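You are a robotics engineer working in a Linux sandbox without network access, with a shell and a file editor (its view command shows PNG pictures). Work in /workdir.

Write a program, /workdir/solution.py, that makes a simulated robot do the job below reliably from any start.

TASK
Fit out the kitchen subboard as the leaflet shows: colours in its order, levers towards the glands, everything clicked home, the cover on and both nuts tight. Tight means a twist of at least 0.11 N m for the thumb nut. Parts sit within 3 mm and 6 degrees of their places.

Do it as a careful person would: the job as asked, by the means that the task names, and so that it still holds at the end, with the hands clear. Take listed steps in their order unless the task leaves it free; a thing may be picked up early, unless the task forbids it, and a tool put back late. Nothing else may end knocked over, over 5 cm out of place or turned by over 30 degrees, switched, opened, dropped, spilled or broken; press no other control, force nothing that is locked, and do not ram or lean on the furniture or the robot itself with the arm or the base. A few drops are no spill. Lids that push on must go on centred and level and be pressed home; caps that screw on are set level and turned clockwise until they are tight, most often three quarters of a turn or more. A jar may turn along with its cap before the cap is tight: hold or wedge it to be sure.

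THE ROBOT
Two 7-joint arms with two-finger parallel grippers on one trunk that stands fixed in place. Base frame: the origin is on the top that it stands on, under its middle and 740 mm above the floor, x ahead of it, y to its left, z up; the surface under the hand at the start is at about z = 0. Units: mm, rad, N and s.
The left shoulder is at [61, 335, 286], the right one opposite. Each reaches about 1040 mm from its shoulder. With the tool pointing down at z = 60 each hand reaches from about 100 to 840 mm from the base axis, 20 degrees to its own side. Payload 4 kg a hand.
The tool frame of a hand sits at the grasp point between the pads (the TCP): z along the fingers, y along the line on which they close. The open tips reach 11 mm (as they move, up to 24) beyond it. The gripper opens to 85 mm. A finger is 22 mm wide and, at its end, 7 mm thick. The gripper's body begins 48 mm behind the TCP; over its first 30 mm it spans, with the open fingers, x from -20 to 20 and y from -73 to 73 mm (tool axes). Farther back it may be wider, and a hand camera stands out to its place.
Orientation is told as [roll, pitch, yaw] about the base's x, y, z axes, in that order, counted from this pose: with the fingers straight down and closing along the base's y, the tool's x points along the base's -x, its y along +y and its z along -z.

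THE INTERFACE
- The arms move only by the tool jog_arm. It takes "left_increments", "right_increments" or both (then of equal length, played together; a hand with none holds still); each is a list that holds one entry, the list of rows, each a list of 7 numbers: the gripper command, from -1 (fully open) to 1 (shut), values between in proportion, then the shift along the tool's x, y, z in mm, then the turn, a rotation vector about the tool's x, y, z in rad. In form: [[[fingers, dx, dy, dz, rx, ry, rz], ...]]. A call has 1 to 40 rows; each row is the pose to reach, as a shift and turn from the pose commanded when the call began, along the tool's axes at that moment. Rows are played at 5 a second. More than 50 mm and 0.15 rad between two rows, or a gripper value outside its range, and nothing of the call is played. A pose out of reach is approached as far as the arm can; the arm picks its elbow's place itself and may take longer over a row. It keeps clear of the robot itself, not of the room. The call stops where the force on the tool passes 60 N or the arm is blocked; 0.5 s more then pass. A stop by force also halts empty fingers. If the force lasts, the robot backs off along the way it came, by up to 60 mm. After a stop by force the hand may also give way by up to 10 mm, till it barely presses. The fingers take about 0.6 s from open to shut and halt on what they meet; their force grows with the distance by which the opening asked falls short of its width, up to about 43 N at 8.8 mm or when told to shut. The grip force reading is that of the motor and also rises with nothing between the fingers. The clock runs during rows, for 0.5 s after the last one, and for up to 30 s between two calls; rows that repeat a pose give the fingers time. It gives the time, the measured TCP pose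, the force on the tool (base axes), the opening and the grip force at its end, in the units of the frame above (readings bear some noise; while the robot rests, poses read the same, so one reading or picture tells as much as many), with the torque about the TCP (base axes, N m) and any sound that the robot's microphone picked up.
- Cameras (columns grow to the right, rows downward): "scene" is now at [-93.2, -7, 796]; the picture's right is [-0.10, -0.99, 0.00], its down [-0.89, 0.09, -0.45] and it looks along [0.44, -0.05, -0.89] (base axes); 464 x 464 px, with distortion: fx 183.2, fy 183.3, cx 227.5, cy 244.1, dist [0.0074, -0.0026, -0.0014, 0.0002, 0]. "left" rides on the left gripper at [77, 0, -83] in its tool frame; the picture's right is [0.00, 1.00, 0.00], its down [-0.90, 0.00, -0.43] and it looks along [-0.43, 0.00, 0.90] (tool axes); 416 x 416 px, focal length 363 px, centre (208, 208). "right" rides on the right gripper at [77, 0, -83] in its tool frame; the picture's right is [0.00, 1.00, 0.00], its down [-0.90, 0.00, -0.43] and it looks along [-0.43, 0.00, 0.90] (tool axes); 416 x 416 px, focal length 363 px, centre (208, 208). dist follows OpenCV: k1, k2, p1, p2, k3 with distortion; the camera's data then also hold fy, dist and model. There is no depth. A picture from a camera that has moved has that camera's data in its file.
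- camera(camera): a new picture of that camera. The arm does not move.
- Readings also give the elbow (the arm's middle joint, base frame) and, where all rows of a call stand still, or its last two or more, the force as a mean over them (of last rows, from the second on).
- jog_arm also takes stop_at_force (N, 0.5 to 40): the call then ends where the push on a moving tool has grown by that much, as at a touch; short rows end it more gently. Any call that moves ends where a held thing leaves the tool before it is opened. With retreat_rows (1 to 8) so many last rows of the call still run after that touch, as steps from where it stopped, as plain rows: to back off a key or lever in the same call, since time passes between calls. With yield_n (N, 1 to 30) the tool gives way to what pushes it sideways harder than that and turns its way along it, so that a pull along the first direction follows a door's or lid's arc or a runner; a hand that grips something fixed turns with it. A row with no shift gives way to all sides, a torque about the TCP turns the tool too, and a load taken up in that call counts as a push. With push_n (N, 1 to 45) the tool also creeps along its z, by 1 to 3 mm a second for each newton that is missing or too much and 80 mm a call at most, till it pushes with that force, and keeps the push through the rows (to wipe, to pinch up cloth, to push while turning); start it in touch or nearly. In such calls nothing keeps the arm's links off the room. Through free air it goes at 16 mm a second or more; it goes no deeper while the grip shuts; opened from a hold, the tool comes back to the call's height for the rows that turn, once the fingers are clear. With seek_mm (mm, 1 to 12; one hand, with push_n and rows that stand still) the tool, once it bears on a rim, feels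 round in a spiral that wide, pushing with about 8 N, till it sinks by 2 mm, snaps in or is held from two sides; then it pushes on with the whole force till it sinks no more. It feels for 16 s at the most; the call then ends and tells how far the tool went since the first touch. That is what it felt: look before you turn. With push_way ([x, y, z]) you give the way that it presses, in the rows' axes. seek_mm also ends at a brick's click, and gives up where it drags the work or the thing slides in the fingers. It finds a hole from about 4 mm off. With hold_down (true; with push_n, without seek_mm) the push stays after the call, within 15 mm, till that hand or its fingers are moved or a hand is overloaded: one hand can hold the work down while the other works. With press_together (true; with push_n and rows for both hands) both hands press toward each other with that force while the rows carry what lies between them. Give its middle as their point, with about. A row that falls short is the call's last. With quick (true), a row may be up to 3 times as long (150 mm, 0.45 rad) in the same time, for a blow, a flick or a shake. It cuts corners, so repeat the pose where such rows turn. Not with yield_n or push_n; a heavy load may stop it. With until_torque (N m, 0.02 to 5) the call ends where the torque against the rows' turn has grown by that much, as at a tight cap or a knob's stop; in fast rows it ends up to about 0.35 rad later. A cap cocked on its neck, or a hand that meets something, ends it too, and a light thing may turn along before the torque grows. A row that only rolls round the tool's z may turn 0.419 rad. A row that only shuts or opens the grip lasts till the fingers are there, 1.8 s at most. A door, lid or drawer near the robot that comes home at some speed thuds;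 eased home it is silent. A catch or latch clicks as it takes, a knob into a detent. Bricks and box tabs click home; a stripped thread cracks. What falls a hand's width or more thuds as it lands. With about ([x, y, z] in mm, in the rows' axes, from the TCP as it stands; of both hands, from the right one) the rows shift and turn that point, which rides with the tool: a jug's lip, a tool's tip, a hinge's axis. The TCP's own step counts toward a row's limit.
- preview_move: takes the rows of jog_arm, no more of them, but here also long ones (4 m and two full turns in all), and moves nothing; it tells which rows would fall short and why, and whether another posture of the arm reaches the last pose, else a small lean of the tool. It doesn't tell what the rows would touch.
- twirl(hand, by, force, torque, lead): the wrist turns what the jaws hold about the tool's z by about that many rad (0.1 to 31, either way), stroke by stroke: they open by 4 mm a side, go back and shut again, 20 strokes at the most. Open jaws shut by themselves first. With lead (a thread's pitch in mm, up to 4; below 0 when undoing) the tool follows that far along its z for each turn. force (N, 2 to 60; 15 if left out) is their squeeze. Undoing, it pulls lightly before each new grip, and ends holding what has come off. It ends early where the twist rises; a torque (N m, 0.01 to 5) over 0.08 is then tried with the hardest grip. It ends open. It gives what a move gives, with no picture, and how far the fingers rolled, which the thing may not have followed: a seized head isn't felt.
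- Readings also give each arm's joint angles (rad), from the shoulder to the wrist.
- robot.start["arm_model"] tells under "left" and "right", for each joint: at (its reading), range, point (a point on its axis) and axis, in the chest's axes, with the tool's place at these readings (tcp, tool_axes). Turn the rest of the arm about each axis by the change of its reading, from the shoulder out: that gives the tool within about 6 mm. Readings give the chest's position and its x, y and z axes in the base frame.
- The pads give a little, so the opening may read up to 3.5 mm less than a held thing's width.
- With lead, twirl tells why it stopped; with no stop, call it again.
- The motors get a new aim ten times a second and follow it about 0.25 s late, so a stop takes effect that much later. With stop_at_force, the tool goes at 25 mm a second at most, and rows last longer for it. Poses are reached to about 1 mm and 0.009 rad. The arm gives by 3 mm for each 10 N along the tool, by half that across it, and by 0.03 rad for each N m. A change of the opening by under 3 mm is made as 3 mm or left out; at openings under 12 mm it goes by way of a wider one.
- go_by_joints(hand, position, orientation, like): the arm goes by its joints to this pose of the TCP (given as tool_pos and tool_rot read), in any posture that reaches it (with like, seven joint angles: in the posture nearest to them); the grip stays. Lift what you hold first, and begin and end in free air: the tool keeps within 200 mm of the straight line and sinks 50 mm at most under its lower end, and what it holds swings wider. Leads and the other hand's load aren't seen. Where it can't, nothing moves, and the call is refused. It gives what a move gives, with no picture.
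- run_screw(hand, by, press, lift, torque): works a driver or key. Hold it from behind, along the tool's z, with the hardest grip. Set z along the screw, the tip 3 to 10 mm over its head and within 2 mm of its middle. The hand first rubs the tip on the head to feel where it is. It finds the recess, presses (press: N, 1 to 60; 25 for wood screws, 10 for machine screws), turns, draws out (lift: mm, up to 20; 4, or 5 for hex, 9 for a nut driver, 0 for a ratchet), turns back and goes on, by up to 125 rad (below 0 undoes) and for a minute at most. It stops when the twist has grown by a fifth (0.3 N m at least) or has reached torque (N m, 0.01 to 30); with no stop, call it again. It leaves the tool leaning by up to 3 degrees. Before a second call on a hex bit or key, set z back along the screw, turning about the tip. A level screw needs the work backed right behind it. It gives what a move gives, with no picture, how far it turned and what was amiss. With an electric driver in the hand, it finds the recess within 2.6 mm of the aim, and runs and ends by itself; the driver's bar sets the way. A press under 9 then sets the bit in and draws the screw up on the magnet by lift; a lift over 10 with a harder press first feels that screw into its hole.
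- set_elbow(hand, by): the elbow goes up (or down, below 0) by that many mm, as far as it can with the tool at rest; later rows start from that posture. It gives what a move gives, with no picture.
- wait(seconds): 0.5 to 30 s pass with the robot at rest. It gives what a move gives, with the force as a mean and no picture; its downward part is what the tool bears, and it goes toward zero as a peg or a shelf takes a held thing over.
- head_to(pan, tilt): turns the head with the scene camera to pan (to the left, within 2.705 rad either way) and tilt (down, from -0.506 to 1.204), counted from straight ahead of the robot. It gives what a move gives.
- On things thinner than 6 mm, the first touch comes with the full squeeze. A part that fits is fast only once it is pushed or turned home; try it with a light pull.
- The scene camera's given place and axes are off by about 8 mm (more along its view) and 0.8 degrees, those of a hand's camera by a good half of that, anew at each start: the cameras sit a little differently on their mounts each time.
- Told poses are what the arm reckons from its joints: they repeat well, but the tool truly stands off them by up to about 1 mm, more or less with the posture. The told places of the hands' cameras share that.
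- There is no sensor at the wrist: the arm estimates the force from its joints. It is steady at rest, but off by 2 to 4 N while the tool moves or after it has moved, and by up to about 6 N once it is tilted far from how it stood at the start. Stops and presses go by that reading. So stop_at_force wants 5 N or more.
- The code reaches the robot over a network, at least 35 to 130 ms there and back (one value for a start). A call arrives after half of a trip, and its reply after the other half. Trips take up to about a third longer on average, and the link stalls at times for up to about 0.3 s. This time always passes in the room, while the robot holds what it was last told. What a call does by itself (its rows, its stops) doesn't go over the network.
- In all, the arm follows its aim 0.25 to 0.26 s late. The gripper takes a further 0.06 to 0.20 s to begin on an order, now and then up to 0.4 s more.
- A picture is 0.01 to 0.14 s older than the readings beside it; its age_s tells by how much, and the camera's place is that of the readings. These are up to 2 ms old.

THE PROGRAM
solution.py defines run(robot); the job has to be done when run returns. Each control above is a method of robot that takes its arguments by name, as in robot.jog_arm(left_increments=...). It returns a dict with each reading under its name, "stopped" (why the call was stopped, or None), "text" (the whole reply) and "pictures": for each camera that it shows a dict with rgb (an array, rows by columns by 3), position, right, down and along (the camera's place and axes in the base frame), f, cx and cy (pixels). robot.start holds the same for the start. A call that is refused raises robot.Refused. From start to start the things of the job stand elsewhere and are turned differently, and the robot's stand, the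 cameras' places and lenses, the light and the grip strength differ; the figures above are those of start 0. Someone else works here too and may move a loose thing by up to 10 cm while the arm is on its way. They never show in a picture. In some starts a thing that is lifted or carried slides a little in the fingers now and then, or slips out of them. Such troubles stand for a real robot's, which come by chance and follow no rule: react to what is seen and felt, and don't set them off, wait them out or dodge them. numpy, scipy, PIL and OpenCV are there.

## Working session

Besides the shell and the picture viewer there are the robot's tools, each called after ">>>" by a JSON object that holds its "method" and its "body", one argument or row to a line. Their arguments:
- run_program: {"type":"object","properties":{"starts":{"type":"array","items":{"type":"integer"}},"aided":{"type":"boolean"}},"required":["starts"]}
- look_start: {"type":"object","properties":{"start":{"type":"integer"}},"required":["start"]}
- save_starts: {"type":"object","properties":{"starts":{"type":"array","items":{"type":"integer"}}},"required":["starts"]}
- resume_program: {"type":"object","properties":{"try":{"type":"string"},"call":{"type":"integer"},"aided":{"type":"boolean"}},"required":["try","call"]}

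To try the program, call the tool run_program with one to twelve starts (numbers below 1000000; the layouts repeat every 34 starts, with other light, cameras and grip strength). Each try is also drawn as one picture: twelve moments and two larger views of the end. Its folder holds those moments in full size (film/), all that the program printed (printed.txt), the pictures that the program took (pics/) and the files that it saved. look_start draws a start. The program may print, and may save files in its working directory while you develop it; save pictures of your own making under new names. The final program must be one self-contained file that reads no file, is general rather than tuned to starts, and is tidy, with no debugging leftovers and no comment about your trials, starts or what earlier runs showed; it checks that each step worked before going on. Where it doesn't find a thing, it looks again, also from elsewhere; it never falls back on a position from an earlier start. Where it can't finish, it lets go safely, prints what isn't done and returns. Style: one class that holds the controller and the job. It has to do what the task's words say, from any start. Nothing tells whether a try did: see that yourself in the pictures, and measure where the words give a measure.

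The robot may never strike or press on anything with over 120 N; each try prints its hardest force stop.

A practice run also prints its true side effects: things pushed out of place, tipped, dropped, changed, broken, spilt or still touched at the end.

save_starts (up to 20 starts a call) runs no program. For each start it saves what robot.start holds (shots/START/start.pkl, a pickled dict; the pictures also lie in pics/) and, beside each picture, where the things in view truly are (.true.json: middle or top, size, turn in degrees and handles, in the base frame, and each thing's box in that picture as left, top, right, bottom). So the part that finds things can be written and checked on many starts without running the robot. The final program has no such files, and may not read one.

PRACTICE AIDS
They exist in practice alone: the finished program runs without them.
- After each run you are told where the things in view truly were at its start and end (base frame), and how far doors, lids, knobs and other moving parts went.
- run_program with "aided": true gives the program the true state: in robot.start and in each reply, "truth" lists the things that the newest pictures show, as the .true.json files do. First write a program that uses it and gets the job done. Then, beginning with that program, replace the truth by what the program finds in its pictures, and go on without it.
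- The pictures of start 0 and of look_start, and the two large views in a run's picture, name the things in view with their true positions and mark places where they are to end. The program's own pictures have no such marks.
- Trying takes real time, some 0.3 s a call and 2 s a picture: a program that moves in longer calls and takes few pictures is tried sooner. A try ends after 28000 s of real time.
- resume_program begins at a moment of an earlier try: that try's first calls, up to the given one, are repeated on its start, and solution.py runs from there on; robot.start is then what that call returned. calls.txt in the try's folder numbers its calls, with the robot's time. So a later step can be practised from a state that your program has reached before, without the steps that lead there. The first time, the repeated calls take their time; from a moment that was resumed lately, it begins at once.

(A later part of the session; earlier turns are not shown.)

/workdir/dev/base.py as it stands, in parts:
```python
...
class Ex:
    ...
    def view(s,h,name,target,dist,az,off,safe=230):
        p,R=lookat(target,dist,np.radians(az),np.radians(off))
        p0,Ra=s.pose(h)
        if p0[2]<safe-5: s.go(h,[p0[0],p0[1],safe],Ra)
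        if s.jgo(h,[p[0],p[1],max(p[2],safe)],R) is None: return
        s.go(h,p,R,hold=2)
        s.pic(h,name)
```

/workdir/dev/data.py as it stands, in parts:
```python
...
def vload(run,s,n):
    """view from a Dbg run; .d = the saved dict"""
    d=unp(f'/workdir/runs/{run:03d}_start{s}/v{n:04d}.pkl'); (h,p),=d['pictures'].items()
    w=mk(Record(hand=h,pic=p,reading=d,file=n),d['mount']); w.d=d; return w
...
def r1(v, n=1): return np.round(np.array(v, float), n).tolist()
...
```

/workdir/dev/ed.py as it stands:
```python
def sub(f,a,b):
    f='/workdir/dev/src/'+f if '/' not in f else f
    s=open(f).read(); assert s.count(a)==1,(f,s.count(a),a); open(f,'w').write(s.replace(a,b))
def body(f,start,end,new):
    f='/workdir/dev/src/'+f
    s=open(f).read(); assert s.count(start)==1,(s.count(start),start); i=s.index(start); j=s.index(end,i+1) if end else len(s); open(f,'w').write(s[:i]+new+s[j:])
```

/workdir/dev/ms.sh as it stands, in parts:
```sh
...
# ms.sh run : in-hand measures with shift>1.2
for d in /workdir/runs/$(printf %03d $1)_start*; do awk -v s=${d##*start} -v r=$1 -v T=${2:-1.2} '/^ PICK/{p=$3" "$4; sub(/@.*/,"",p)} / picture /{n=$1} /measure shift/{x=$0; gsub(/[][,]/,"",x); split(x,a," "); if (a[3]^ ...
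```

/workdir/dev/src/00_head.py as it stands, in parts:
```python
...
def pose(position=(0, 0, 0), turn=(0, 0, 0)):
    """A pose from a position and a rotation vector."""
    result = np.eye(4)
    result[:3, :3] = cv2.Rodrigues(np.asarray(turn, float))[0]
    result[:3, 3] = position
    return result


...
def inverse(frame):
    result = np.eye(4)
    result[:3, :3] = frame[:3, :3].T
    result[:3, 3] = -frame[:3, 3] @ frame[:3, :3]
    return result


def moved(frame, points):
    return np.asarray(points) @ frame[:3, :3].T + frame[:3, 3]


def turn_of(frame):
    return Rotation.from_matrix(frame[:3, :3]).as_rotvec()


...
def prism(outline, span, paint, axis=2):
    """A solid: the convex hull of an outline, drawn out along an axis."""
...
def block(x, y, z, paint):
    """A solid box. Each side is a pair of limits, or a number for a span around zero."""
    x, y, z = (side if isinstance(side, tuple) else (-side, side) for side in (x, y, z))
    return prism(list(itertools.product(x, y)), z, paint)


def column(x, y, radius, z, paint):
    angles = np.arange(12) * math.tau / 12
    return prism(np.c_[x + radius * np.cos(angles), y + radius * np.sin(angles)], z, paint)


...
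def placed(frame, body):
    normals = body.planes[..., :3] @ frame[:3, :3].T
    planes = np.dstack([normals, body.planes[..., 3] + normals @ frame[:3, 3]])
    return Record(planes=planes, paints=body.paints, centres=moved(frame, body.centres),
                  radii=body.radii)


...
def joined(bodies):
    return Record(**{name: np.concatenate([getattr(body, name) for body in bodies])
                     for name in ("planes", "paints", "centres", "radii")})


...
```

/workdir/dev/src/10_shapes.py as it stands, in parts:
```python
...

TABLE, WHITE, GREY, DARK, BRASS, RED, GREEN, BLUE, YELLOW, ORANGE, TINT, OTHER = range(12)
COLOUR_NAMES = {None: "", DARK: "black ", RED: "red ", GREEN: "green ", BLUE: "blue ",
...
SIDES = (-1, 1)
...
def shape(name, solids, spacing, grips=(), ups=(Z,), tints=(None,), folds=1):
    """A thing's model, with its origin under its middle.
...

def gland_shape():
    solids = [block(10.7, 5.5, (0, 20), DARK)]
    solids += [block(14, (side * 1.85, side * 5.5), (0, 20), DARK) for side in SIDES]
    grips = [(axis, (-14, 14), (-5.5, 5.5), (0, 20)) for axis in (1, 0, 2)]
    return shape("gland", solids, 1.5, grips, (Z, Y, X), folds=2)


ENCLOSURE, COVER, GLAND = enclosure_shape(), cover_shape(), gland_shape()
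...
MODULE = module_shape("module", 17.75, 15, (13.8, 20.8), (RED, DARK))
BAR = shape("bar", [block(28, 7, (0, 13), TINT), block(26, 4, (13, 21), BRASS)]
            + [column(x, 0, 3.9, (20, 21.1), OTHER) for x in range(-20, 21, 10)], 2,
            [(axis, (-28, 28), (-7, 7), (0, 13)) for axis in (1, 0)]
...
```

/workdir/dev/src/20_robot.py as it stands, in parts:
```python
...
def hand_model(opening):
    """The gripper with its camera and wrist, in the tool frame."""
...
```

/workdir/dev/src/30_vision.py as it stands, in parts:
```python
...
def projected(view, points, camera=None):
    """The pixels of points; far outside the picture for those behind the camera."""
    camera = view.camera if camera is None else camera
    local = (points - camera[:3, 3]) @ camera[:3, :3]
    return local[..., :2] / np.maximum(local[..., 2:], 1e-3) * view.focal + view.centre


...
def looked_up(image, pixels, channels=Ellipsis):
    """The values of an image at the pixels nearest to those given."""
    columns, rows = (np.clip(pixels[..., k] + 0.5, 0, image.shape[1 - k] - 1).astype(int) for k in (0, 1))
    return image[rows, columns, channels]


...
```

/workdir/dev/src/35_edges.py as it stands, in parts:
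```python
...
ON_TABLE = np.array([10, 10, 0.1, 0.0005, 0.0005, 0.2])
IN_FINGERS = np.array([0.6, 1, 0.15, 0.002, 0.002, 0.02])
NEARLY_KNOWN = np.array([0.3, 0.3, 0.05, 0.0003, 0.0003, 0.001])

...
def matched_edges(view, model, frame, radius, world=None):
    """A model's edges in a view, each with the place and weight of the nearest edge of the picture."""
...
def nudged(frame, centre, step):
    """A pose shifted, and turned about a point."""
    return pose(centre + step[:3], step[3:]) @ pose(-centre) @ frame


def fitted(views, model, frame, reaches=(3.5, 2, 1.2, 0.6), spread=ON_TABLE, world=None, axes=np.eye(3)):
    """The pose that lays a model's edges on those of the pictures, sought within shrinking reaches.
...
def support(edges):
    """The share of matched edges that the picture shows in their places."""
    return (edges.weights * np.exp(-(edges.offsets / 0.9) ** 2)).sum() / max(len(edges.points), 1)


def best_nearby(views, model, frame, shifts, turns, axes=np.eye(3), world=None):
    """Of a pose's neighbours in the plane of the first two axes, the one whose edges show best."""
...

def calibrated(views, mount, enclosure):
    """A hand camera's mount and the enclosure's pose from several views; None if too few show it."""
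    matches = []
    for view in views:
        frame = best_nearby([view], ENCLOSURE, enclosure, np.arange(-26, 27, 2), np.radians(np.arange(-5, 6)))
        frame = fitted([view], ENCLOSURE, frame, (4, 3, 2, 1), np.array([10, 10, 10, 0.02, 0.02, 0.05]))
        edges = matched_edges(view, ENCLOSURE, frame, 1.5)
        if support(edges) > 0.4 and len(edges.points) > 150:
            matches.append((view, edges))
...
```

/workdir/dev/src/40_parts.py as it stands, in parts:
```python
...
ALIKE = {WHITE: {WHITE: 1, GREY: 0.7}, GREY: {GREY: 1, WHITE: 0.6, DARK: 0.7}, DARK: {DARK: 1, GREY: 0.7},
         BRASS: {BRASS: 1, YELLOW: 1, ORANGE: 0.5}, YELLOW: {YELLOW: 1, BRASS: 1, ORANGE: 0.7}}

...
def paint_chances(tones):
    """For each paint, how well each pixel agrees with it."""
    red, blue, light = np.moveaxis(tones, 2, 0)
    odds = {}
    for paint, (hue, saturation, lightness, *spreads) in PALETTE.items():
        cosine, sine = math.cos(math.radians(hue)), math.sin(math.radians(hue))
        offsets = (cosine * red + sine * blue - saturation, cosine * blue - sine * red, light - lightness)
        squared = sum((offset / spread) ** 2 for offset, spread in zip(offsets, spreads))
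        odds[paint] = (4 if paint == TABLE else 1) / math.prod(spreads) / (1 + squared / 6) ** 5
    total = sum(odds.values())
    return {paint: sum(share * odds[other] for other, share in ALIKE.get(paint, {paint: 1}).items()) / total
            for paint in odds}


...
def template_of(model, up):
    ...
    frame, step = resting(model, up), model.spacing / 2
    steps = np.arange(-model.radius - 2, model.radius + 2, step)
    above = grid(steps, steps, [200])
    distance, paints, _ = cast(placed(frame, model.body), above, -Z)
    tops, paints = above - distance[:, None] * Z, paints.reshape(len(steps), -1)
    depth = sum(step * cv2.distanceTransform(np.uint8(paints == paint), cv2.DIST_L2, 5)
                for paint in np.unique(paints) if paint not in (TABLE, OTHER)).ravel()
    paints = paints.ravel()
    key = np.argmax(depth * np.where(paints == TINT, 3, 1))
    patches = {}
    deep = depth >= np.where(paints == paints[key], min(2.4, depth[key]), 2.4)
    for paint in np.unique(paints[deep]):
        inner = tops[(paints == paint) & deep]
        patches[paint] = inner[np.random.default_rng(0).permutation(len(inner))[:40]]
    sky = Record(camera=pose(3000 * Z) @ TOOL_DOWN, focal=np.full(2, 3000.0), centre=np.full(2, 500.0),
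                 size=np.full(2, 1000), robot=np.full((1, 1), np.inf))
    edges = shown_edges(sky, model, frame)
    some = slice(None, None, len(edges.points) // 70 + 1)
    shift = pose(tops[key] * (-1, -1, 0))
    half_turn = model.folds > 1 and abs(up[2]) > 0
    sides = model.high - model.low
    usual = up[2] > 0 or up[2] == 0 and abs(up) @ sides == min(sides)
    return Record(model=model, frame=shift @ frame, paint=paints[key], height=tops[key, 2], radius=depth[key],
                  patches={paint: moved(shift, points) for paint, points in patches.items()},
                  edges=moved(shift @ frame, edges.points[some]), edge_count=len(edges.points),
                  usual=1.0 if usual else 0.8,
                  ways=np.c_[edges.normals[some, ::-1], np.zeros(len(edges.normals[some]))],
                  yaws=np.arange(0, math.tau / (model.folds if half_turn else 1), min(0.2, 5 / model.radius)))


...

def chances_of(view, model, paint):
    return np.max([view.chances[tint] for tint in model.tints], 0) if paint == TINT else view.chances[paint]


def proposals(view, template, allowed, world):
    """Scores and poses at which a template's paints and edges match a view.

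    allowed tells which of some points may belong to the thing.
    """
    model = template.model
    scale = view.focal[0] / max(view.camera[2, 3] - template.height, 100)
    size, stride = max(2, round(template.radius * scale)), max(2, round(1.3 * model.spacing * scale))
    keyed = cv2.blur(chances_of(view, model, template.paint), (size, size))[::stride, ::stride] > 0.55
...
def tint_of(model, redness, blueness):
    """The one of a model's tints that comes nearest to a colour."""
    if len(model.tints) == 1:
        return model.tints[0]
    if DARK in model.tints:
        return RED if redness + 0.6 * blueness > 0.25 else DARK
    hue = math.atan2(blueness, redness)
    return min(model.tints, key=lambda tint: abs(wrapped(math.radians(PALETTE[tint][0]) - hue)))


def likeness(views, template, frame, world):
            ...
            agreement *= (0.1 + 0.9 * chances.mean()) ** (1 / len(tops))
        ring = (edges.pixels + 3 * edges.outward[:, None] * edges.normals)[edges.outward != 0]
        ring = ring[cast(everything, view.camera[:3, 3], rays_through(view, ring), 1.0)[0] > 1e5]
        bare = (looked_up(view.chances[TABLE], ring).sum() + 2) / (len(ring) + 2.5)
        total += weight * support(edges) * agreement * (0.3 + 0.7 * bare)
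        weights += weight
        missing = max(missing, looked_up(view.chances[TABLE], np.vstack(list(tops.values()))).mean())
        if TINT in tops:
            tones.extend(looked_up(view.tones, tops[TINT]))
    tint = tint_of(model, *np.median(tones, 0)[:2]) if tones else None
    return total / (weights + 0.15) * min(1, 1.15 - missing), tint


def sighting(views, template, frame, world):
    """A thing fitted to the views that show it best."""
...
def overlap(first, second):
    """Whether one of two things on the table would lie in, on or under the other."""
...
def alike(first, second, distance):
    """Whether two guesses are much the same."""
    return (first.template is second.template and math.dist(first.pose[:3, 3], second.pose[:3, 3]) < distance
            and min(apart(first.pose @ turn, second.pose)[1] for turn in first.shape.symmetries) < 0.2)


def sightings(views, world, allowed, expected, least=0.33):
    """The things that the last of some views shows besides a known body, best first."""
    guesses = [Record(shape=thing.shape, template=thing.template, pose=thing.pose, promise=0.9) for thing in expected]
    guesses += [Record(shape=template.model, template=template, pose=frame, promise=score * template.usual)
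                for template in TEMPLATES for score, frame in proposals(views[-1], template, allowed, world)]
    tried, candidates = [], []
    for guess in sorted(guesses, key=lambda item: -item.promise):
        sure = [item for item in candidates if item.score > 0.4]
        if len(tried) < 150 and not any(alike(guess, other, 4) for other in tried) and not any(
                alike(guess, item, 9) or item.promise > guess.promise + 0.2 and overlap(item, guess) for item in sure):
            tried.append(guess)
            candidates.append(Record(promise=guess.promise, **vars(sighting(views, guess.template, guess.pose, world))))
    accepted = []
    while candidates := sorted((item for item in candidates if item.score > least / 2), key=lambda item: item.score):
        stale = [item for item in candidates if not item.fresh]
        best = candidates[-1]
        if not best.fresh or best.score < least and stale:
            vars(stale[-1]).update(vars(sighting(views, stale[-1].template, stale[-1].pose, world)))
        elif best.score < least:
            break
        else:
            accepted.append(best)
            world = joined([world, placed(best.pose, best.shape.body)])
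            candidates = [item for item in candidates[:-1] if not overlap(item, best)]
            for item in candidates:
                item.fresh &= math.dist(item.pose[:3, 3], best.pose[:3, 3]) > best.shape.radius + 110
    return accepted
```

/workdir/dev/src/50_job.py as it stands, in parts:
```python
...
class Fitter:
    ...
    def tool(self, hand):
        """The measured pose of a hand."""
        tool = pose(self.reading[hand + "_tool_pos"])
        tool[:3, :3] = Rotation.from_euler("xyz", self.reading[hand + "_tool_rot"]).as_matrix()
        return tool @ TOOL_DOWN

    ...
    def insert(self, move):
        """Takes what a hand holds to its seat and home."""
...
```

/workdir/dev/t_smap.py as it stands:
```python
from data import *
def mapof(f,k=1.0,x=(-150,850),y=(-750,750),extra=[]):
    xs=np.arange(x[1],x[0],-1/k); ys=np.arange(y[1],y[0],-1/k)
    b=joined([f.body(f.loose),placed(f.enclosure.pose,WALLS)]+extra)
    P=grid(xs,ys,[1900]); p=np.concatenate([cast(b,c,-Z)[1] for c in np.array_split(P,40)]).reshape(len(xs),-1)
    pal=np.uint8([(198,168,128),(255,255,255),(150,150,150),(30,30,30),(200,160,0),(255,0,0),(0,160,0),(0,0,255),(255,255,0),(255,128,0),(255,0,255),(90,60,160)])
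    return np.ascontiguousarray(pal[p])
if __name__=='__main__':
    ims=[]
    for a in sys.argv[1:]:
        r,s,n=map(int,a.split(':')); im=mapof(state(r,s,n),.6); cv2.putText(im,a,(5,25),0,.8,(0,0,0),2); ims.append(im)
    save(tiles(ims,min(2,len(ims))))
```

View /tmp/a.png

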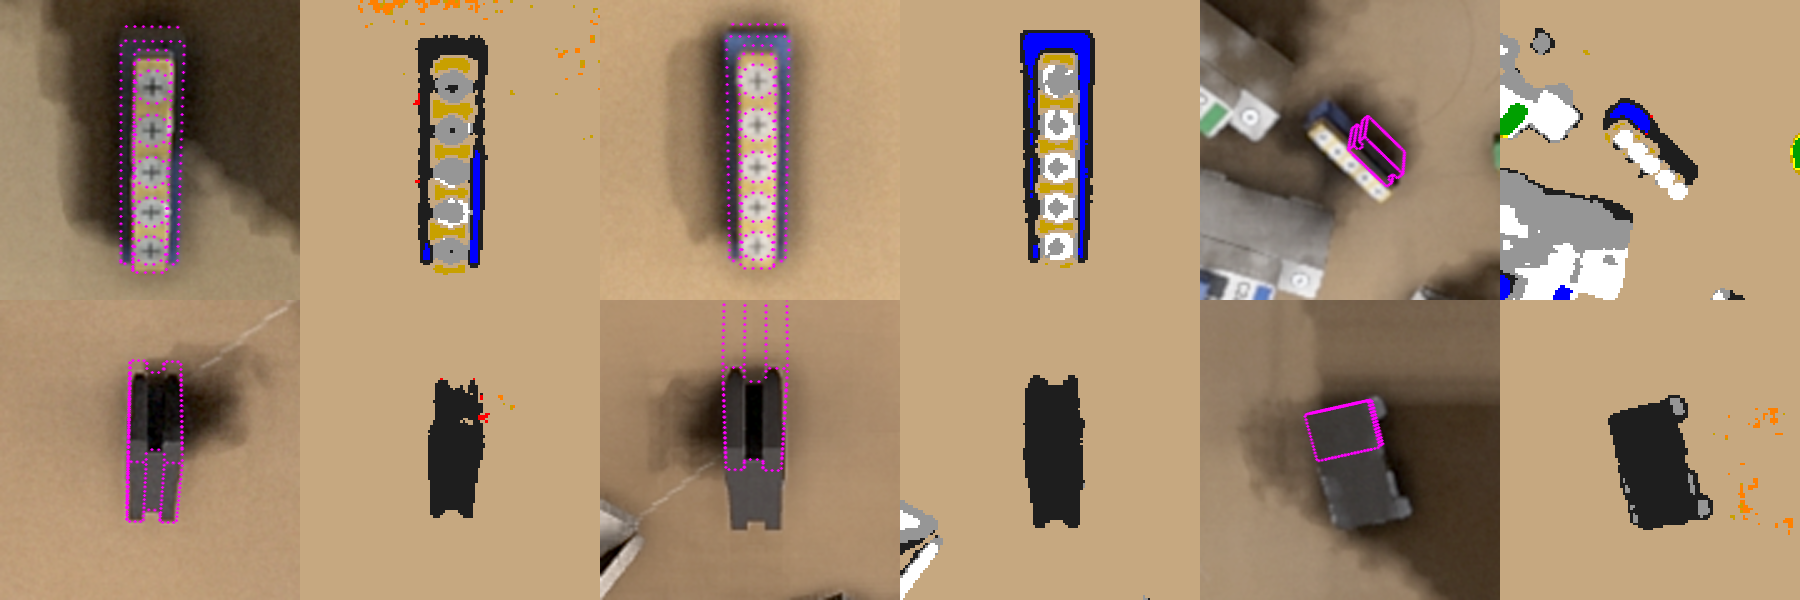

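```bash
cd /workdir/dev; python3 - <<'E'
from ed import *
sub('10_shapes.py','ORANGE, TINT, OTHER = range(12)','ORANGE, TINT, OTHER, STEEL = range(13)')
sub('10_shapes.py','column(x, 0, 3.9, (20, 21.1), OTHER)','column(x, 0, 3.9, (20, 21.1), STEEL)')
body('10_shapes.py','def gland_shape','    grips = [(axis, (-14','''def gland_shape():
    def plate(half, taper, span):
        outline = [(side * x, z) for side in SIDES for x, z in ((half - taper, 0), (half, 2.5), (half, 20))]
        return prism(outline, span, DARK, 1)

    solids = [plate(10.7, 1.2, (-5.5, 5.5))] + [plate(14, 0.7, (side * 1.85, side * 5.5)) for side in SIDES]
''')
sub('40_parts.py','''    return {paint: sum(share * odds[other] for other, share in ALIKE.get(paint, {paint: 1}).items()) / total
            for paint in odds}''','''    return {paint: sum(share * odds[other] for other, share in ALIKE.get(paint, {paint: 1}).items()) / total
            for paint in (*odds, STEEL)}''')
sub('40_parts.py','''YELLOW: {YELLOW: 1, BRASS: 1, ORANGE: 0.7}}''','''YELLOW: {YELLOW: 1, BRASS: 1, ORANGE: 0.7},
         STEEL: {WHITE: 1, GREY: 1, BRASS: 0.7, YELLOW: 0.7, DARK: 0.4}}''')
body('40_parts.py','    key = np.argmax(','    sky = ','''    tinted = depth * (paints == TINT)
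    rim = 0 < tinted.max() < 2.4
    key = np.argmax(depth + (0 if rim else 2 * tinted))
    deep = (depth > 2.4) | rim & (tinted == tinted.max())
    patches = {paint: np.random.default_rng(0).permutation(tops[deep & (paints == paint)])[:40]
               for paint in np.unique(paints[deep])}
''')
sub('40_parts.py','radius=depth[key],','radius=depth[key], rim=rim,')
body('40_parts.py','def chances_of(','def proposals','''def chances_of(view, template, paint):
    """How well each pixel agrees with a paint of a template. A narrow rim may look dark in the shade."""
    if paint != TINT:
        return view.chances[paint]
    return np.max([view.chances[tint] for tint in template.model.tints], 0) + 0.7 * template.rim * view.chances[DARK]


''')
s=open('src/40_parts.py').read().replace('chances_of(view, model,','chances_of(view, template,'); open('src/40_parts.py','w').write(s)
sub('40_parts.py','''            tones.extend(looked_up(view.tones, tops[TINT]))
    tint = tint_of(model, *np.median(tones, 0)[:2]) if tones else None''','''            clear = np.max([looked_up(view.chances[tint], tops[TINT]) for tint in model.tints], 0) > 0.4
            tones.extend(looked_up(view.tones, tops[TINT][clear]))
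    tint = tint_of(model, *np.median(tones, 0)[:2]) if len(tones) > 2 else None''')
sub('40_parts.py','''    if len(model.tints) == 1:
        return model.tints[0]
''','')
sub('40_parts.py','''np.max([view.chances[tint] for tint in template.model.tints], 0) + 0.7 * template.rim * view.chances[DARK]''','''np.max([view.chances[tint] for tint in template.model.tints] + [0.7 * template.rim * view.chances[DARK]], 0)''')
body('40_parts.py','def sightings(',None,'''def sightings(views, world, allowed, expected, least=0.33):
    """The things that the last of some views shows besides a known body.

    Of two that would overlap, an expected one and a larger one have the better claim.
    """
    guesses = [Record(shape=thing.shape, template=thing.template, pose=thing.pose, promise=0.9, trust=1.2)
               for thing in expected]
    guesses += [Record(shape=template.model, template=template, pose=frame, promise=score * template.usual, trust=1.0)
                for template in TEMPLATES for score, frame in proposals(views[-1], template, allowed, world)]
    tried, candidates = [], []
    for guess in sorted(guesses, key=lambda item: -item.promise - 9 * item.trust):
        sure = [item for item in candidates if item.score > 0.4]
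        if len(tried) < 150 and not any(alike(guess, other, 4) for other in tried) and (guess.trust > 1 or not any(
                alike(guess, item, 4) or item.promise > guess.promise + 0.2 and overlap(item, guess) for item in sure)):
            tried.append(guess)
            candidates.append(Record(**vars(guess) | vars(sighting(views, guess.template, guess.pose, world))))
    accepted = []
    while candidates := [item for item in candidates if item.score > least / 2]:
        candidates.sort(key=lambda item: (item.score * item.trust > least, item.score * item.trust * item.shape.radius ** 0.15))
        best, stale = candidates[-1], [item for item in candidates if not item.fresh]
        if not best.fresh or best.score * best.trust <= least and stale:
            vars(stale[-1]).update(vars(sighting(views, stale[-1].template, stale[-1].pose, world)))
        elif best.score * best.trust <= least:
            break
        else:
            accepted.append(best)
            world = joined([world, placed(best.pose, best.shape.body)])
            candidates = [item for item in candidates[:-1] if not overlap(item, best)]
            for item in candidates:
                item.fresh &= math.dist(item.pose[:3, 3], best.pose[:3, 3]) > best.shape.radius + 110
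    return accepted


''')
E
sed -i 's/(90,60,160)\])/(90,60,160),(200,200,220)])/' t_smap.py
python3 t_crop.py 15:2:96:586,240 15:4:81:496,-470 15:0:90:436,192 15:0:88:436,192 15:0:92:436,192 14:1:72:506,240 | grep -v "bracket\|gland"; python3 t_crop.py 15:2:96:586,240 15:4:81:496,-470 15:0:90:436,192 15:0:88:436,192 15:0:92:436,192 14:1:72:506,240 >/dev/null
```

```text
15:2:96:586,240 tilt 26 range 216
    bar@[585.7, 240.7, 10.6] yaw180 up[0.0, -0.0, 1.0] s0.54 promise 0.69
    blue bar@[585.8, 240.7, 10.7] yaw-0 up[-0.0, 0.0, 1.0] s0.53 promise 0.00
    blue bar@[585.7, 240.7, 10.6] yaw-0 up[-0.0, 0.0, 1.0] s0.53 promise 0.87Traceback (most recent call last):
  File "/workdir/dev/t_crop.py", line 15, in <module>
    al=ALIKE.copy(); ALIKE.clear(); ch=paint_chances(w.tones); ALIKE.update(al)
                                       ~~~~~~~~~~~~~^^^^^^^^^
  File "/workdir/dev/src/40_parts.py", line 37, in paint_chances
    return {paint: sum(share * odds[other] for other, share in ALIKE.get(paint, {paint: 1}).items()) / total
                   ~~~^^^^^^^^^^^^^^^^^^^^^^^^^^^^^^^^^^^^^^^^^^^^^^^^^^^^^^^^^^^^^^^^^^^^^^^^^^^^^^
  File "/workdir/dev/src/40_parts.py", line 37, in <genexpr>
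    return {paint: sum(share * odds[other] for other, share in ALIKE.get(paint, {paint: 1}).items()) / total
                               ~~~~^^^^^^^
KeyError: 12
Traceback (most recent call last):
  File "/workdir/dev/t_crop.py", line 15, in <module>
    al=ALIKE.copy(); ALIKE.clear(); ch=paint_chances(w.tones); ALIKE.update(al)
                                       ~~~~~~~~~~~~~^^^^^^^^^
  File "/workdir/dev/src/40_parts.py", line 37, in paint_chances
    return {paint: sum(share * odds[other] for other, share in ALIKE.get(paint, {paint: 1}).items()) / total
                   ~~~^^^^^^^^^^^^^^^^^^^^^^^^^^^^^^^^^^^^^^^^^^^^^^^^^^^^^^^^^^^^^^^^^^^^^^^^^^^^^^
  File "/workdir/dev/src/40_parts.py", line 37, in <genexpr>
    return {paint: sum(share * odds[other] for other, share in ALIKE.get(paint, {paint: 1}).items()) / total
                               ~~~~^^^^^^^
KeyError: 12
```

```bash
cd /workdir/dev; sed -i 's/ALIKE.clear();/ALIKE.clear(); ALIKE[STEEL]=al[STEEL];/' t_crop.py; python3 t_crop.py 15:4:81:496,-470 15:0:90:436,192 15:0:88:436,192 15:0:92:436,192 14:1:72:506,240 15:0:107:635,245| cut -c1-90
```

```text
15:4:81:496,-470 tilt 26 range 219
    blue bar@[496.4, -471.1, 10.6] yaw-0 up[0.0, 0.0, 1.0] s0.59 promise 0.86
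    blue bar@[496.2, -471.1, 10.2] yaw180 up[0.0, -0.0, 1.0] s0.52 promise 0.00
    blue bar@[496.3, -471.1, 10.6] yaw180 up[0.0, -0.0, 1.0] s0.52 promise 0.80
15:0:90:436,192 tilt 17 range 479
    blue bar@[435.8, 192.6, 10.5] yaw161 up[0.0, 0.0, 1.0] s0.44 promise 0.70
    gland@[445.7, 199.3, 10.0] yaw162 up[-0.0, 0.0, 1.0] s0.24 promise 0.90
    gland@[437.6, 206.1, 10.0] yaw162 up[0.0, 0.0, 1.0] s0.22 promise 0.88
15:0:88:436,192 tilt 28 range 236
    blue bar@[436.2, 192.3, 10.5] yaw161 up[0.0, 0.0, 1.0] s0.46 promise 0.71
    blue bar@[424.0, 196.6, 10.5] yaw161 up[-0.0, 0.0, 1.0] s0.18 promise 0.51
    blue bar@[435.7, 204.6, 10.5] yaw-21 up[0.0, -0.0, -1.0] s0.09 promise 0.87
15:0:92:436,192 tilt 3 range 447
    blue bar@[435.7, 192.2, 10.5] yaw161 up[0.0, 0.0, 1.0] s0.50 promise 0.74
    end bracket@[417.8, 155.4, 17.0] yaw103 up[-0.0, 0.0, 1.0] s0.20 promise 0.74
    gland@[425.2, 205.6, 10.0] yaw156 up[0.0, -0.0, 1.0] s0.20 promise 0.90
14:1:72:506,240 tilt 29 range 216
    blue bar@[506.1, 239.8, 10.6] yaw-0 up[0.0, -0.0, 1.0] s0.62 promise 0.89
    blue bar@[506.1, 239.8, 10.5] yaw-0 up[0.0, -0.0, 1.0] s0.62 promise 0.00
    blue bar@[506.2, 239.8, 10.6] yaw180 up[-0.0, 0.0, 1.0] s0.58 promise 0.79
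15:0:107:635,245 tilt 17 range 410
    gland@[644.2, 248.5, 5.5] yaw102 up[0.0, 1.0, -0.0] s0.44 promise 0.75
    end bracket@[629.3, 242.7, 5.0] yaw56 up[1.0, -0.0, -0.0] s0.43 promise 0.00
    end bracket@[629.3, 242.7, 5.0] yaw-30 up[1.0, -0.0, 0.0] s0.43 promise 0.77
```

```bash
cd /workdir/dev; python3 - <<'E'
from ed import *
sub('35_edges.py','''IN_FINGERS = np.array([0.6, 1, 0.15, 0.002, 0.002, 0.02])
''','''HELD_FAST = np.array([0.03, 1, 0.15, 0.001, 0.001, 0.001])
SLIDING = np.array([1, 1, 0.15, 0.001, 0.001, 0.03])
''')
sub('35_edges.py','''def calibrated(''','''def found_in_fingers(view, model, frame, fingers):
    """The pose of a held thing, and whether it has slid from where it was.

    Only edges across the picture tell of that, for the fingers hold it in their plane.
    """
    def evidence(guess):
        edges = matched_edges(view, model, guess, 2, fingers)
        return (edges.weights * np.exp(-(edges.offsets / 1.2) ** 2) - 0.3) @ edges.normals[:, 1] ** 2

    axes = view.tool[:3, [2, 0, 1]]
    fast = fitted([view], model, frame, (1.5, 1, 0.6), HELD_FAST, fingers, axes)
    guesses = [best_nearby([view], model, frame, np.arange(-reach, reach + 1), np.radians(np.arange(-turn, turn + 1, 1.5)),
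                           axes, fingers) for reach, turn in ((3, 3), (7, 6), (13, 18))]
    slid = max((fitted([view], model, guess, (1.5, 1, 0.6), SLIDING, fingers, axes) for guess in guesses), key=evidence)
    return (slid, True) if evidence(slid) > 1.3 * evidence(fast) + 2 else (fast, False), evidence(fast), evidence(slid), fast, slid


def calibrated(''')
E
cat > t_meas.py <<'E'
from data import *
run=int(sys.argv[1]); rng=np.random.default_rng(0)
for d in sorted(glob.glob(f'/workdir/runs/{run:03d}_start*')):
  s=int(d.split('start')[1]); last=None; L=open(d+'/log.txt').read()
  import re
  for n in map(int,re.findall(r'go_ [^\n]*\n +(\d+) picture \w+\n +measure',L)):
    w=vload(run,s,n); h=w.d['held']; fr=w.tool@h.pose
    if len(sys.argv)>2 and h.shape.name not in sys.argv[2:]: continue
    w.robot=np.full((1,1),np.inf); fi=placed(w.tool,hand_model(int(h.width)).fingers)
    (p,sl),e0,e1,fast,slid=found_in_fingers(w,h.shape,fr,fi)
    def df(a,b): return r1(np.r_[((moved(a,h.shape.middle)-moved(b,h.shape.middle))@w.tool[:3,:3])[[0,2]],np.degrees(turn_of(inverse(w.tool)@a@inverse(b)@w.tool))[1]])
    out=f'{s}:{n} {h.shape.name[:5]} fast {df(fast,fr)} e{e0:.0f} slid {df(slid,fr)} e{e1:.0f} {"SLID" if sl else ""}'
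    for dx,dz,da in ((0,4,0),(2,5,6)):
        c=moved(fr,h.shape.middle); g=nudged(p,c,np.r_[-w.tool[:3,:3]@(dx,0,dz),w.tool[:3,1]*math.radians(da)])
        (q,sl2),*_=found_in_fingers(w,h.shape,g,fi); out+=f' | {df(q,p)}{"" if sl2 else "!"}'
    print(out.replace(', ',','))
E
python3 t_meas.py 15
```

```text
0:57 bar fast [0.1,0.0,0.0] e16 slid [-1.1,1.7,-1.0] e15  | [-0.1,0.2,0.0] | [-0.8,1.1,-0.6]
0:72 bar fast [1.4,0.0,0.0] e49 slid [-0.1,2.2,1.6] e69 SLID | [-0.0,0.0,0.0] | [0.2,-0.3,0.5]
1:59 bar fast [-0.1,-0.0,-0.0] e16 slid [-0.0,-0.1,-0.0] e16  | [-1.3,1.7,-1.2] | [-0.3,0.4,-0.4]
1:73 bar fast [0.7,0.0,-0.0] e107 slid [-1.0,2.2,-2.0] e84  | [-0.7,0.9,-1.2] | [0.1,-0.2,-0.3]
1:87 bar fast [0.6,0.0,0.0] e27 slid [-1.2,2.0,-2.3] e30  | [-2.0,2.3,-2.4] | [-2.0,2.3,-2.4]
1:112 bar fast [0.3,0.0,-0.0] e81 slid [-2.5,4.6,5.7] e86  | [-0.7,0.8,-1.0] | [-0.1,2.2,9.0]
1:127 bar fast [-0.3,-0.0,-0.0] e31 slid [-0.7,0.3,-0.7] e33  | [-0.6,0.4,-1.0] | [-0.6,0.4,-1.0]
1:144 gland fast [-0.3,-0.0,0.0] e11 slid [-1.0,0.7,-0.4] e11  | [0.7,-0.7,0.5] | [1.0,-1.1,0.8]
1:162 gland fast [0.0,-0.0,0.0] e10 slid [-2.3,2.5,-1.4] e8  | [0.8,-1.0,0.5] | [1.1,-1.3,0.7]
1:182 gland fast [0.1,0.0,-0.0] e6 slid [0.0,0.1,-0.1] e6  | [0.3,-0.4,0.1] | [-1.8,1.8,-1.5]
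1:193 gland fast [0.2,-0.0,0.0] e-0 slid [2.9,-2.8,3.3] e3 SLID | [1.6,-1.9,7.1] | [1.1,-1.3,7.2]
1:208 gland fast [0.2,0.0,0.0] e6 slid [-1.6,1.9,-1.1] e6  | [0.9,-0.8,0.8] | [-1.8,1.9,-1.3]
1:219 gland fast [-0.6,-0.0,-0.0] e0 slid [5.0,-6.0,14.3] e7 SLID | [0.9,-0.9,0.7] | [-0.9,1.0,-0.4]
1:234 gland fast [-0.1,0.0,0.0] e4 slid [-0.9,1.0,0.0] e5  | [0.9,-0.8,1.2] | [-0.0,0.2,0.5]
1:250 gland fast [0.5,0.0,0.0] e2 slid [-5.7,7.7,-2.9] e6 SLID | [0.1,-0.2,-0.2] | [2.5,-2.9,1.8]
2:69 bar fast [0.2,0.0,0.0] e-5 slid [-0.1,3.8,-0.0] e16 SLID | [0.2,-0.2,0.1] | [-0.4,0.6,-0.6]
2:84 bar fast [-0.1,0.0,0.0] e77 slid [-0.8,1.1,1.1] e84  | [0.0,0.2,1.3] | [0.2,0.0,1.5]
3:74 bar fast [0.6,0.0,0.0] e57 slid [-1.3,2.7,0.9] e80 SLID | [0.4,-0.4,0.4] | [0.6,-0.8,0.7]
3:88 bar fast [-0.2,0.0,-0.0] e26 slid [-1.3,1.1,-1.4] e26  | [0.1,-0.1,-0.0] | [-0.4,0.5,-0.7]
3:112 bar fast [0.3,0.0,-0.0] e71 slid [-2.2,2.5,-2.8] e92  | [-2.5,2.7,-2.0] | [-2.0,2.2,-0.8]
3:130 bar fast [0.1,0.0,0.0] e27 slid [-1.8,2.1,-1.3] e28  | [-1.2,1.3,-1.0] | [-1.9,2.1,-1.4]
3:151 gland fast [1.6,0.0,0.0] e4 slid [0.9,1.0,0.5] e7  | [0.3,-0.1,1.0] | [0.3,-0.1,0.9]
3:168 gland fast [0.0,0.0,0.0] e3 slid [-1.8,2.6,0.2] e7 SLID | [0.1,-0.2,-0.1] | [-0.4,0.5,-0.1]
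3:179 gland fast [-0.2,-0.0,-0.0] e1 slid [3.2,-4.1,6.6] e4 SLID | [1.7,-2.3,4.6] | [1.0,-1.6,3.9]
3:192 gland fast [0.7,0.0,0.0] e6 slid [-0.9,1.8,-0.8] e8  | [-1.2,1.4,-0.7] | [-1.9,2.2,-0.9]
3:209 gland fast [0.0,0.0,0.0] e8 slid [-1.5,1.7,-0.9] e8  | [0.8,-0.8,0.8] | [0.1,0.0,0.4]
3:230 gland fast [0.6,0.0,-0.0] e21 slid [-0.9,1.3,-3.6] e46 SLID | [0.4,-0.5,-0.3] | [-0.0,0.1,-0.1]
3:243 gland fast [0.5,0.0,0.0] e6 slid [-1.0,1.8,-0.7] e7  | [0.5,-0.4,0.8] | [-2.0,2.4,-0.8]
3:269 modul fast [0.4,0.0,-0.0] e41 slid [0.0,0.3,-0.5] e45  | [-0.4,0.2,-0.8] | [-0.4,0.6,0.5]
3:282 modul fast [0.2,0.0,-0.0] e34 slid [-0.3,0.7,-0.2] e45  | [-0.3,0.1,-0.6] | [-0.3,0.3,-0.4]
3:309 modul fast [-0.4,0.0,-0.0] e26 slid [-1.5,0.9,-1.3] e37 SLID | [-0.3,1.2,0.3] | [-0.0,0.6,0.5]
4:59 bar fast [-0.1,0.0,-0.0] e26 slid [-3.8,5.1,7.0] e35  | [0.2,-0.3,-2.3] | [-2.8,3.7,8.0]
4:73 bar fast [-0.5,0.0,0.0] e47 slid [-1.4,2.0,2.6] e73 SLID | [0.3,-0.4,0.2] | [0.3,-0.5,0.3]
4:148 bar fast [-0.5,0.0,0.0] e23 slid [-1.3,1.0,-0.5] e22  | [0.5,-0.5,0.9] | [0.8,-0.8,1.2]
4:170 bar fast [0.2,0.0,0.0] e5 slid [-1.0,1.8,-0.3] e9 SLID | [0.3,-0.4,0.3] | [0.6,-0.7,0.6]
4:184 bar fast [1.2,0.0,0.0] e75 slid [-1.2,3.4,0.5] e110 SLID | [0.2,-0.2,0.2] | [0.3,-0.3,0.4]
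4:201 bar fast [-0.2,-0.0,-0.0] e26 slid [-1.2,0.9,-1.6] e27  | [-0.7,0.5,-1.5] | [-0.7,0.5,-1.5]
4:222 gland fast [-0.7,0.0,0.0] e5 slid [-2.3,2.1,-0.8] e6  | [-0.4,0.6,0.1] | [-1.7,2.3,-0.7]
4:244 gland fast [0.3,0.0,0.0] e4 slid [-1.1,2.2,-0.0] e6  | [-1.0,1.6,-0.1] | [-1.7,2.5,-0.6]
4:266 gland fast [0.3,0.0,0.0] e2 slid [-0.5,1.4,0.8] e7 SLID | [-0.2,0.2,-0.2] | [-0.6,0.7,-0.3]
4:274 gland fast [0.4,-0.0,0.0] e0 slid [3.3,-3.1,11.5] e8 SLID | [0.4,-0.5,0.3] | [0.1,-0.4,4.4]
4:287 gland fast [1.5,0.0,0.0] e5 slid [0.2,2.1,0.7] e9  | [-1.4,2.4,0.8] | [-1.1,1.9,0.8]
4:313 gland fast [0.4,0.0,0.0] e2 slid [-1.0,2.0,0.2] e6 SLID | [1.8,-2.2,1.0] | [-1.6,1.9,-0.8]
4:324 gland fast [0.2,0.0,0.0] e-0 slid [2.8,-2.4,3.0] e3 SLID | [-2.6,3.1,-1.6] | [-0.9,1.1,-0.3]
4:340 gland fast [0.9,0.0,-0.0] e7 slid [0.1,1.4,0.3] e8  | [-0.4,0.8,0.6] | [-1.1,1.7,0.2]
4:359 modul fast [-0.3,0.0,-0.0] e36 slid [-0.5,1.7,-0.2] e52 SLID | [-0.0,0.0,-0.0] | [0.0,0.0,-0.0]
4:375 modul fast [-0.3,0.0,-0.0] e36 slid [-1.1,1.3,-0.2] e56 SLID | [0.2,0.2,0.7] | [-0.0,0.3,0.2]
4:403 modul fast [-0.5,0.0,-0.0] e29 slid [-1.0,1.0,0.5] e42 SLID | [-0.0,0.0,-0.1] | [-0.0,0.1,0.0]
5:57 bar fast [0.4,0.0,0.0] e53 slid [-0.6,1.7,1.7] e78 SLID | [0.4,-0.5,0.2] | [0.5,-0.7,0.4]
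5:74 bar fast [-0.7,-0.0,0.0] e29 slid [-1.4,0.4,-1.0] e24  | [-1.2,1.1,-1.1] | [0.8,-1.1,0.7]
5:109 bar fast [0.4,-0.0,-0.0] e16 slid [0.6,-0.2,0.1] e16  | [-0.3,0.5,-0.5] | [-0.5,0.7,-0.6]
5:125 bar fast [1.2,0.0,-0.0] e63 slid [-0.6,2.3,-1.6] e71  | [-1.7,2.2,-1.7] | [-1.5,2.0,-1.3]
5:143 bar fast [-0.4,-0.0,-0.0] e29 slid [-1.8,1.3,-1.1] e27  | [-0.8,0.7,-0.8] | [-0.7,0.6,-1.0]
5:161 gland fast [-0.2,-0.0,-0.0] e10 slid [-1.6,1.3,-1.4] e11  | [0.8,-1.1,-0.1] | [-0.6,0.4,-0.8]
5:184 gland fast [-0.0,0.0,0.0] e6 slid [-1.4,1.7,-0.3] e7  | [-1.6,1.9,-0.7] | [-1.4,1.7,-0.3]
5:212 gland fast [0.7,0.0,0.0] e5 slid [-0.0,0.9,-0.3] e5  | [-1.0,1.1,-1.0] | [-0.9,1.5,0.5]
5:244 break fast [-0.3,0.0,0.0] e2 slid [-0.8,4.0,0.1] e24 SLID | [0.2,-0.6,-0.3] | [0.0,-0.1,-0.0]
```

```bash
cd /workdir/dev; cat > /tmp/t.py <<'E'
import sys; sys.path.insert(0,'/workdir/dev')
from data import *
import re,collections
R=collections.defaultdict(list)
for s in range(6):
  L=open(f'/workdir/runs/015_start{s}/log.txt').read()
  for n in map(int,re.findall(r'go_ [^\n]*\n +(\d+) picture \w+\n +measure',L)):
    w=vload(15,s,n); h=w.d['held']; fr=w.tool@h.pose
    w.robot=np.full((1,1),np.inf); fi=placed(w.tool,hand_model(int(h.width)).fingers); axes=w.tool[:3,[2,0,1]]
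    fast=fitted([w],h.shape,fr,(1.5,1,.6),HELD_FAST,fi,axes); e=matched_edges(w,h.shape,fast,3,fi)
    if support(e)<.3: continue
    mm=e.offsets*np.linalg.norm(moved(fast,e.points)-w.camera[:3,3],axis=1)/w.focal[0]
    up=round(abs(h.pose[1,:3])@[1,2,3])
    for p,o,m,wt,nn in zip(e.points,e.outward,mm,e.weights,e.normals):
        if wt>.7 and abs(nn[1])>.9:
            R[h.shape.name,up,(abs(round(p[0],1)) if up==2 else abs(round(p[1],1)),round(p[2],1))].append((m*np.sign(nn[1])*np.sign(projected(w,moved(fast,p))[1]-projected(w,moved(fast,h.shape.middle))[1]),abs(o)))
for k,v in sorted(R.items()):
    v=np.array(v)
    if len(v)>25: print(k[0],k[1],r1(k[2]),len(v),'outward offset %.2f sd %.2f sil %.1f'%(np.median(v[:,0]),v[:,0].std(),v[:,1].mean()))
E
python3 /tmp/t.py
```

```text
bar 1 [2.7, 21.1] 38 outward offset -0.05 sd 0.25 sil 0.0
bar 1 [3.6, 21.1] 199 outward offset -0.02 sd 0.26 sil 0.1
bar 1 [4.0, 13.0] 260 outward offset -0.03 sd 0.14 sil 0.0
bar 1 [4.0, 21.0] 482 outward offset -0.12 sd 0.29 sil 0.4
bar 1 [7.0, 0.0] 305 outward offset -0.50 sd 0.34 sil 1.0
bar 1 [7.0, 13.0] 291 outward offset -0.03 sd 0.18 sil 0.2
bar 2 [3.6, 21.1] 29 outward offset 0.04 sd 0.16 sil 0.0
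bar 2 [6.4, 21.1] 30 outward offset 0.05 sd 0.12 sil 0.0
bar 2 [13.6, 21.1] 29 outward offset 0.04 sd 0.14 sil 0.0
bar 2 [16.4, 21.1] 32 outward offset 0.06 sd 0.13 sil 0.0
bar 2 [23.6, 21.1] 30 outward offset 0.08 sd 0.31 sil 0.0
bar 2 [26.0, 13.0] 32 outward offset -0.09 sd 0.14 sil 0.0
bar 2 [26.0, 21.0] 64 outward offset -0.22 sd 0.31 sil 0.5
bar 2 [28.0, 0.0] 49 outward offset -0.71 sd 0.24 sil 1.0
bar 2 [28.0, 13.0] 69 outward offset 0.05 sd 0.12 sil 0.2
gland 1 [5.5, 20.0] 40 outward offset -0.03 sd 0.08 sil 0.8
gland 2 [9.5, 0.0] 39 outward offset -0.54 sd 0.45 sil 1.0
gland 2 [10.7, 20.0] 72 outward offset -0.19 sd 0.25 sil 0.7
gland 2 [13.3, 0.0] 39 outward offset 0.15 sd 0.18 sil 1.0
gland 2 [14.0, 20.0] 200 outward offset -0.02 sd 0.20 sil 0.5
module 2 [15.0, 76.0] 29 outward offset -0.16 sd 0.41 sil 0.3
module 2 [16.5, 68.1] 86 outward offset -0.08 sd 0.43 sil 0.1
module 2 [17.8, 0.0] 88 outward offset -0.02 sd 0.29 sil 0.9
module 2 [17.8, 5.0] 89 outward offset -0.07 sd 0.24 sil 0.8
module 2 [17.8, 49.0] 44 outward offset -0.19 sd 0.36 sil 0.3
module 2 [17.8, 68.0] 135 outward offset -0.04 sd 0.43 sil 0.7
```

```bash
cd /workdir/dev; python3 - <<'E'
from ed import *
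sub('00_head.py','''def column(''','''def chamfered(solid, insets):
    """A box that tapers from its underside down to z = 0, by some insets in x and y."""
    ring = solid.corners[:4]
    foot = (ring - np.sign(ring - ring.mean(0)) * (*insets, 0)) * (1, 1, 0)
    normals = np.cross(np.roll(foot, -1, 0) - foot, ring - foot)
    normals *= -np.sign(normals[:, 2:]) / np.linalg.norm(normals, axis=1)[:, None]
    edges = np.stack([np.vstack([foot, foot]), np.vstack([np.roll(foot, -1, 0), ring])], 1)
    return Record(planes=np.vstack([(0, 0, -1, 0), solid.planes[1:], np.c_[normals, (normals * foot).sum(1)]]),
                  corners=np.vstack([foot, solid.corners]), edges=np.vstack([edges, solid.edges]), paint=solid.paint)


def column(''')
body('10_shapes.py','def gland_shape','    grips = [(axis, (-14','''def gland_shape():
    solids = [chamfered(block(10.7, 2.9, (2.5, 20), DARK), (1.9, 0.1))]
    solids += [chamfered(block(14, (side * 1.85, side * 5.5), (2.5, 20), DARK), (0.5, 0.9)) for side in SIDES]
''')
sub('10_shapes.py','[block(28, 7, (0, 13), TINT), block(26, 4, (13, 21), BRASS)]','[chamfered(block(28, 7, (1.5, 13), TINT), (0.9, 0.8)), block(26, 4, (13, 21), BRASS)]')
E
python3 /tmp/t.py | head -19 | grep " 0.0\]"; python3 t_meas.py 15 bar gland | cut -c1-100 | awk 'NR%2'
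```

```text
bar 1 [6.2, 0.0] 83 outward offset -0.03 sd 0.09 sil 1.0
gland 2 [13.5, 0.0] 30 outward offset 0.11 sd 0.27 sil 1.0
0:57 bar fast [0.1,0.0,0.0] e17 slid [-1.1,1.7,-0.8] e16  | [-0.0,0.1,0.1] | [-0.7,1.0,-0.5]
1:59 bar fast [-0.1,-0.0,-0.0] e17 slid [0.1,-0.3,0.1] e16  | [-0.4,0.7,-0.3] | [-0.4,0.7,-0.3]
1:87 bar fast [0.6,0.0,-0.0] e29 slid [-0.4,1.3,-1.1] e33  | [-0.7,1.0,-0.6] | [-0.7,1.0,-0.7]
1:127 bar fast [-0.3,-0.0,-0.0] e37 slid [-0.4,-0.0,-0.3] e37  | [0.1,-0.2,-0.2] | [0.1,-0.2,-0.2]
1:162 gland fast [0.0,0.0,0.0] e13 slid [0.6,-0.7,0.4] e14  | [0.6,-0.7,0.4] | [0.9,-1.1,0.5]
1:193 gland fast [0.2,-0.0,0.0] e-1 slid [3.3,-3.5,9.1] e6 SLID | [0.3,-0.3,1.0] | [0.0,-0.0,0.9]
1:219 gland fast [-0.6,-0.0,-0.0] e0 slid [5.2,-6.2,14.5] e11 SLID | [0.5,-0.6,0.3] | [0.3,-0.3,0.2]
1:250 gland fast [0.5,0.0,0.0] e5 slid [-0.9,2.1,0.1] e8  | [-1.8,2.7,-0.1] | [-1.1,1.9,0.4]
2:84 bar fast [-0.1,0.0,-0.0] e95 slid [-0.6,0.6,-0.4] e95  | [-0.5,0.6,-0.3] | [-0.3,0.4,-0.3]
3:88 bar fast [-0.3,0.0,-0.0] e29 slid [-0.9,0.7,-0.9] e30  | [-0.3,0.3,-0.6] | [-0.3,0.3,-0.6]
3:130 bar fast [0.1,0.0,-0.0] e31 slid [-0.5,0.8,0.0] e29  | [-0.6,0.8,0.0] | [-0.6,0.7,0.2]
3:168 gland fast [-0.0,0.0,0.0] e5 slid [-1.7,2.5,0.3] e9 SLID | [0.8,-0.9,0.4] | [-1.4,1.4,-0.9]
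3:192 gland fast [0.7,0.0,0.0] e9 slid [-0.2,1.1,-0.3] e10  | [-0.5,0.7,-0.3] | [-0.9,1.1,-0.3]
3:230 gland fast [0.5,0.0,-0.0] e22 slid [-0.1,0.7,-1.0] e31 SLID | [0.0,-0.0,-0.1] | [-0.2,0.3,-0.0
4:59 bar fast [-0.0,0.0,-0.0] e39 slid [-1.1,1.7,0.0] e36  | [-0.1,0.3,-0.0] | [-1.5,1.8,11.0]
4:148 bar fast [-0.5,0.0,-0.0] e28 slid [-0.9,0.7,0.0] e28  | [0.2,-0.1,0.5] | [-0.4,0.7,-0.0]
4:184 bar fast [1.2,0.0,0.0] e89 slid [-1.2,3.3,-0.5] e114  | [-2.4,3.2,-0.3] | [-2.4,3.2,-0.4]
4:222 gland fast [-0.9,0.0,-0.0] e7 slid [-2.7,2.8,-0.5] e10  | [-1.1,1.7,-0.4] | [-1.8,2.9,-0.2]
4:266 gland fast [0.2,0.0,-0.0] e5 slid [-0.8,1.7,0.5] e10 SLID | [-0.2,0.3,-0.1] | [-0.2,0.3,-0.0]
4:287 gland fast [1.3,0.0,-0.0] e7 slid [-0.2,2.4,0.0] e12 SLID | [-0.0,0.1,0.3] | [-0.4,0.5,-0.0]
4:324 gland fast [0.6,0.0,0.0] e1 slid [2.6,-2.3,2.5] e7 SLID | [-0.3,0.5,0.3] | [0.7,-1.4,5.9]
5:57 bar fast [0.4,0.0,0.0] e73 slid [-0.7,1.5,0.2] e82  | [-0.5,0.7,0.5] | [-0.9,1.2,0.4]
5:109 bar fast [0.4,-0.0,-0.0] e17 slid [0.7,-0.5,0.3] e16  | [-0.5,0.7,-0.7] | [-0.4,0.6,-0.5]
5:143 bar fast [-0.4,-0.0,-0.0] e32 slid [-0.5,0.0,-0.4] e32  | [-0.1,-0.0,-0.1] | [-0.1,0.0,-0.1]
5:184 gland fast [-0.1,0.0,0.0] e8 slid [-1.0,1.2,-0.3] e10  | [-0.3,0.6,0.2] | [-0.8,1.2,-0.1]
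```

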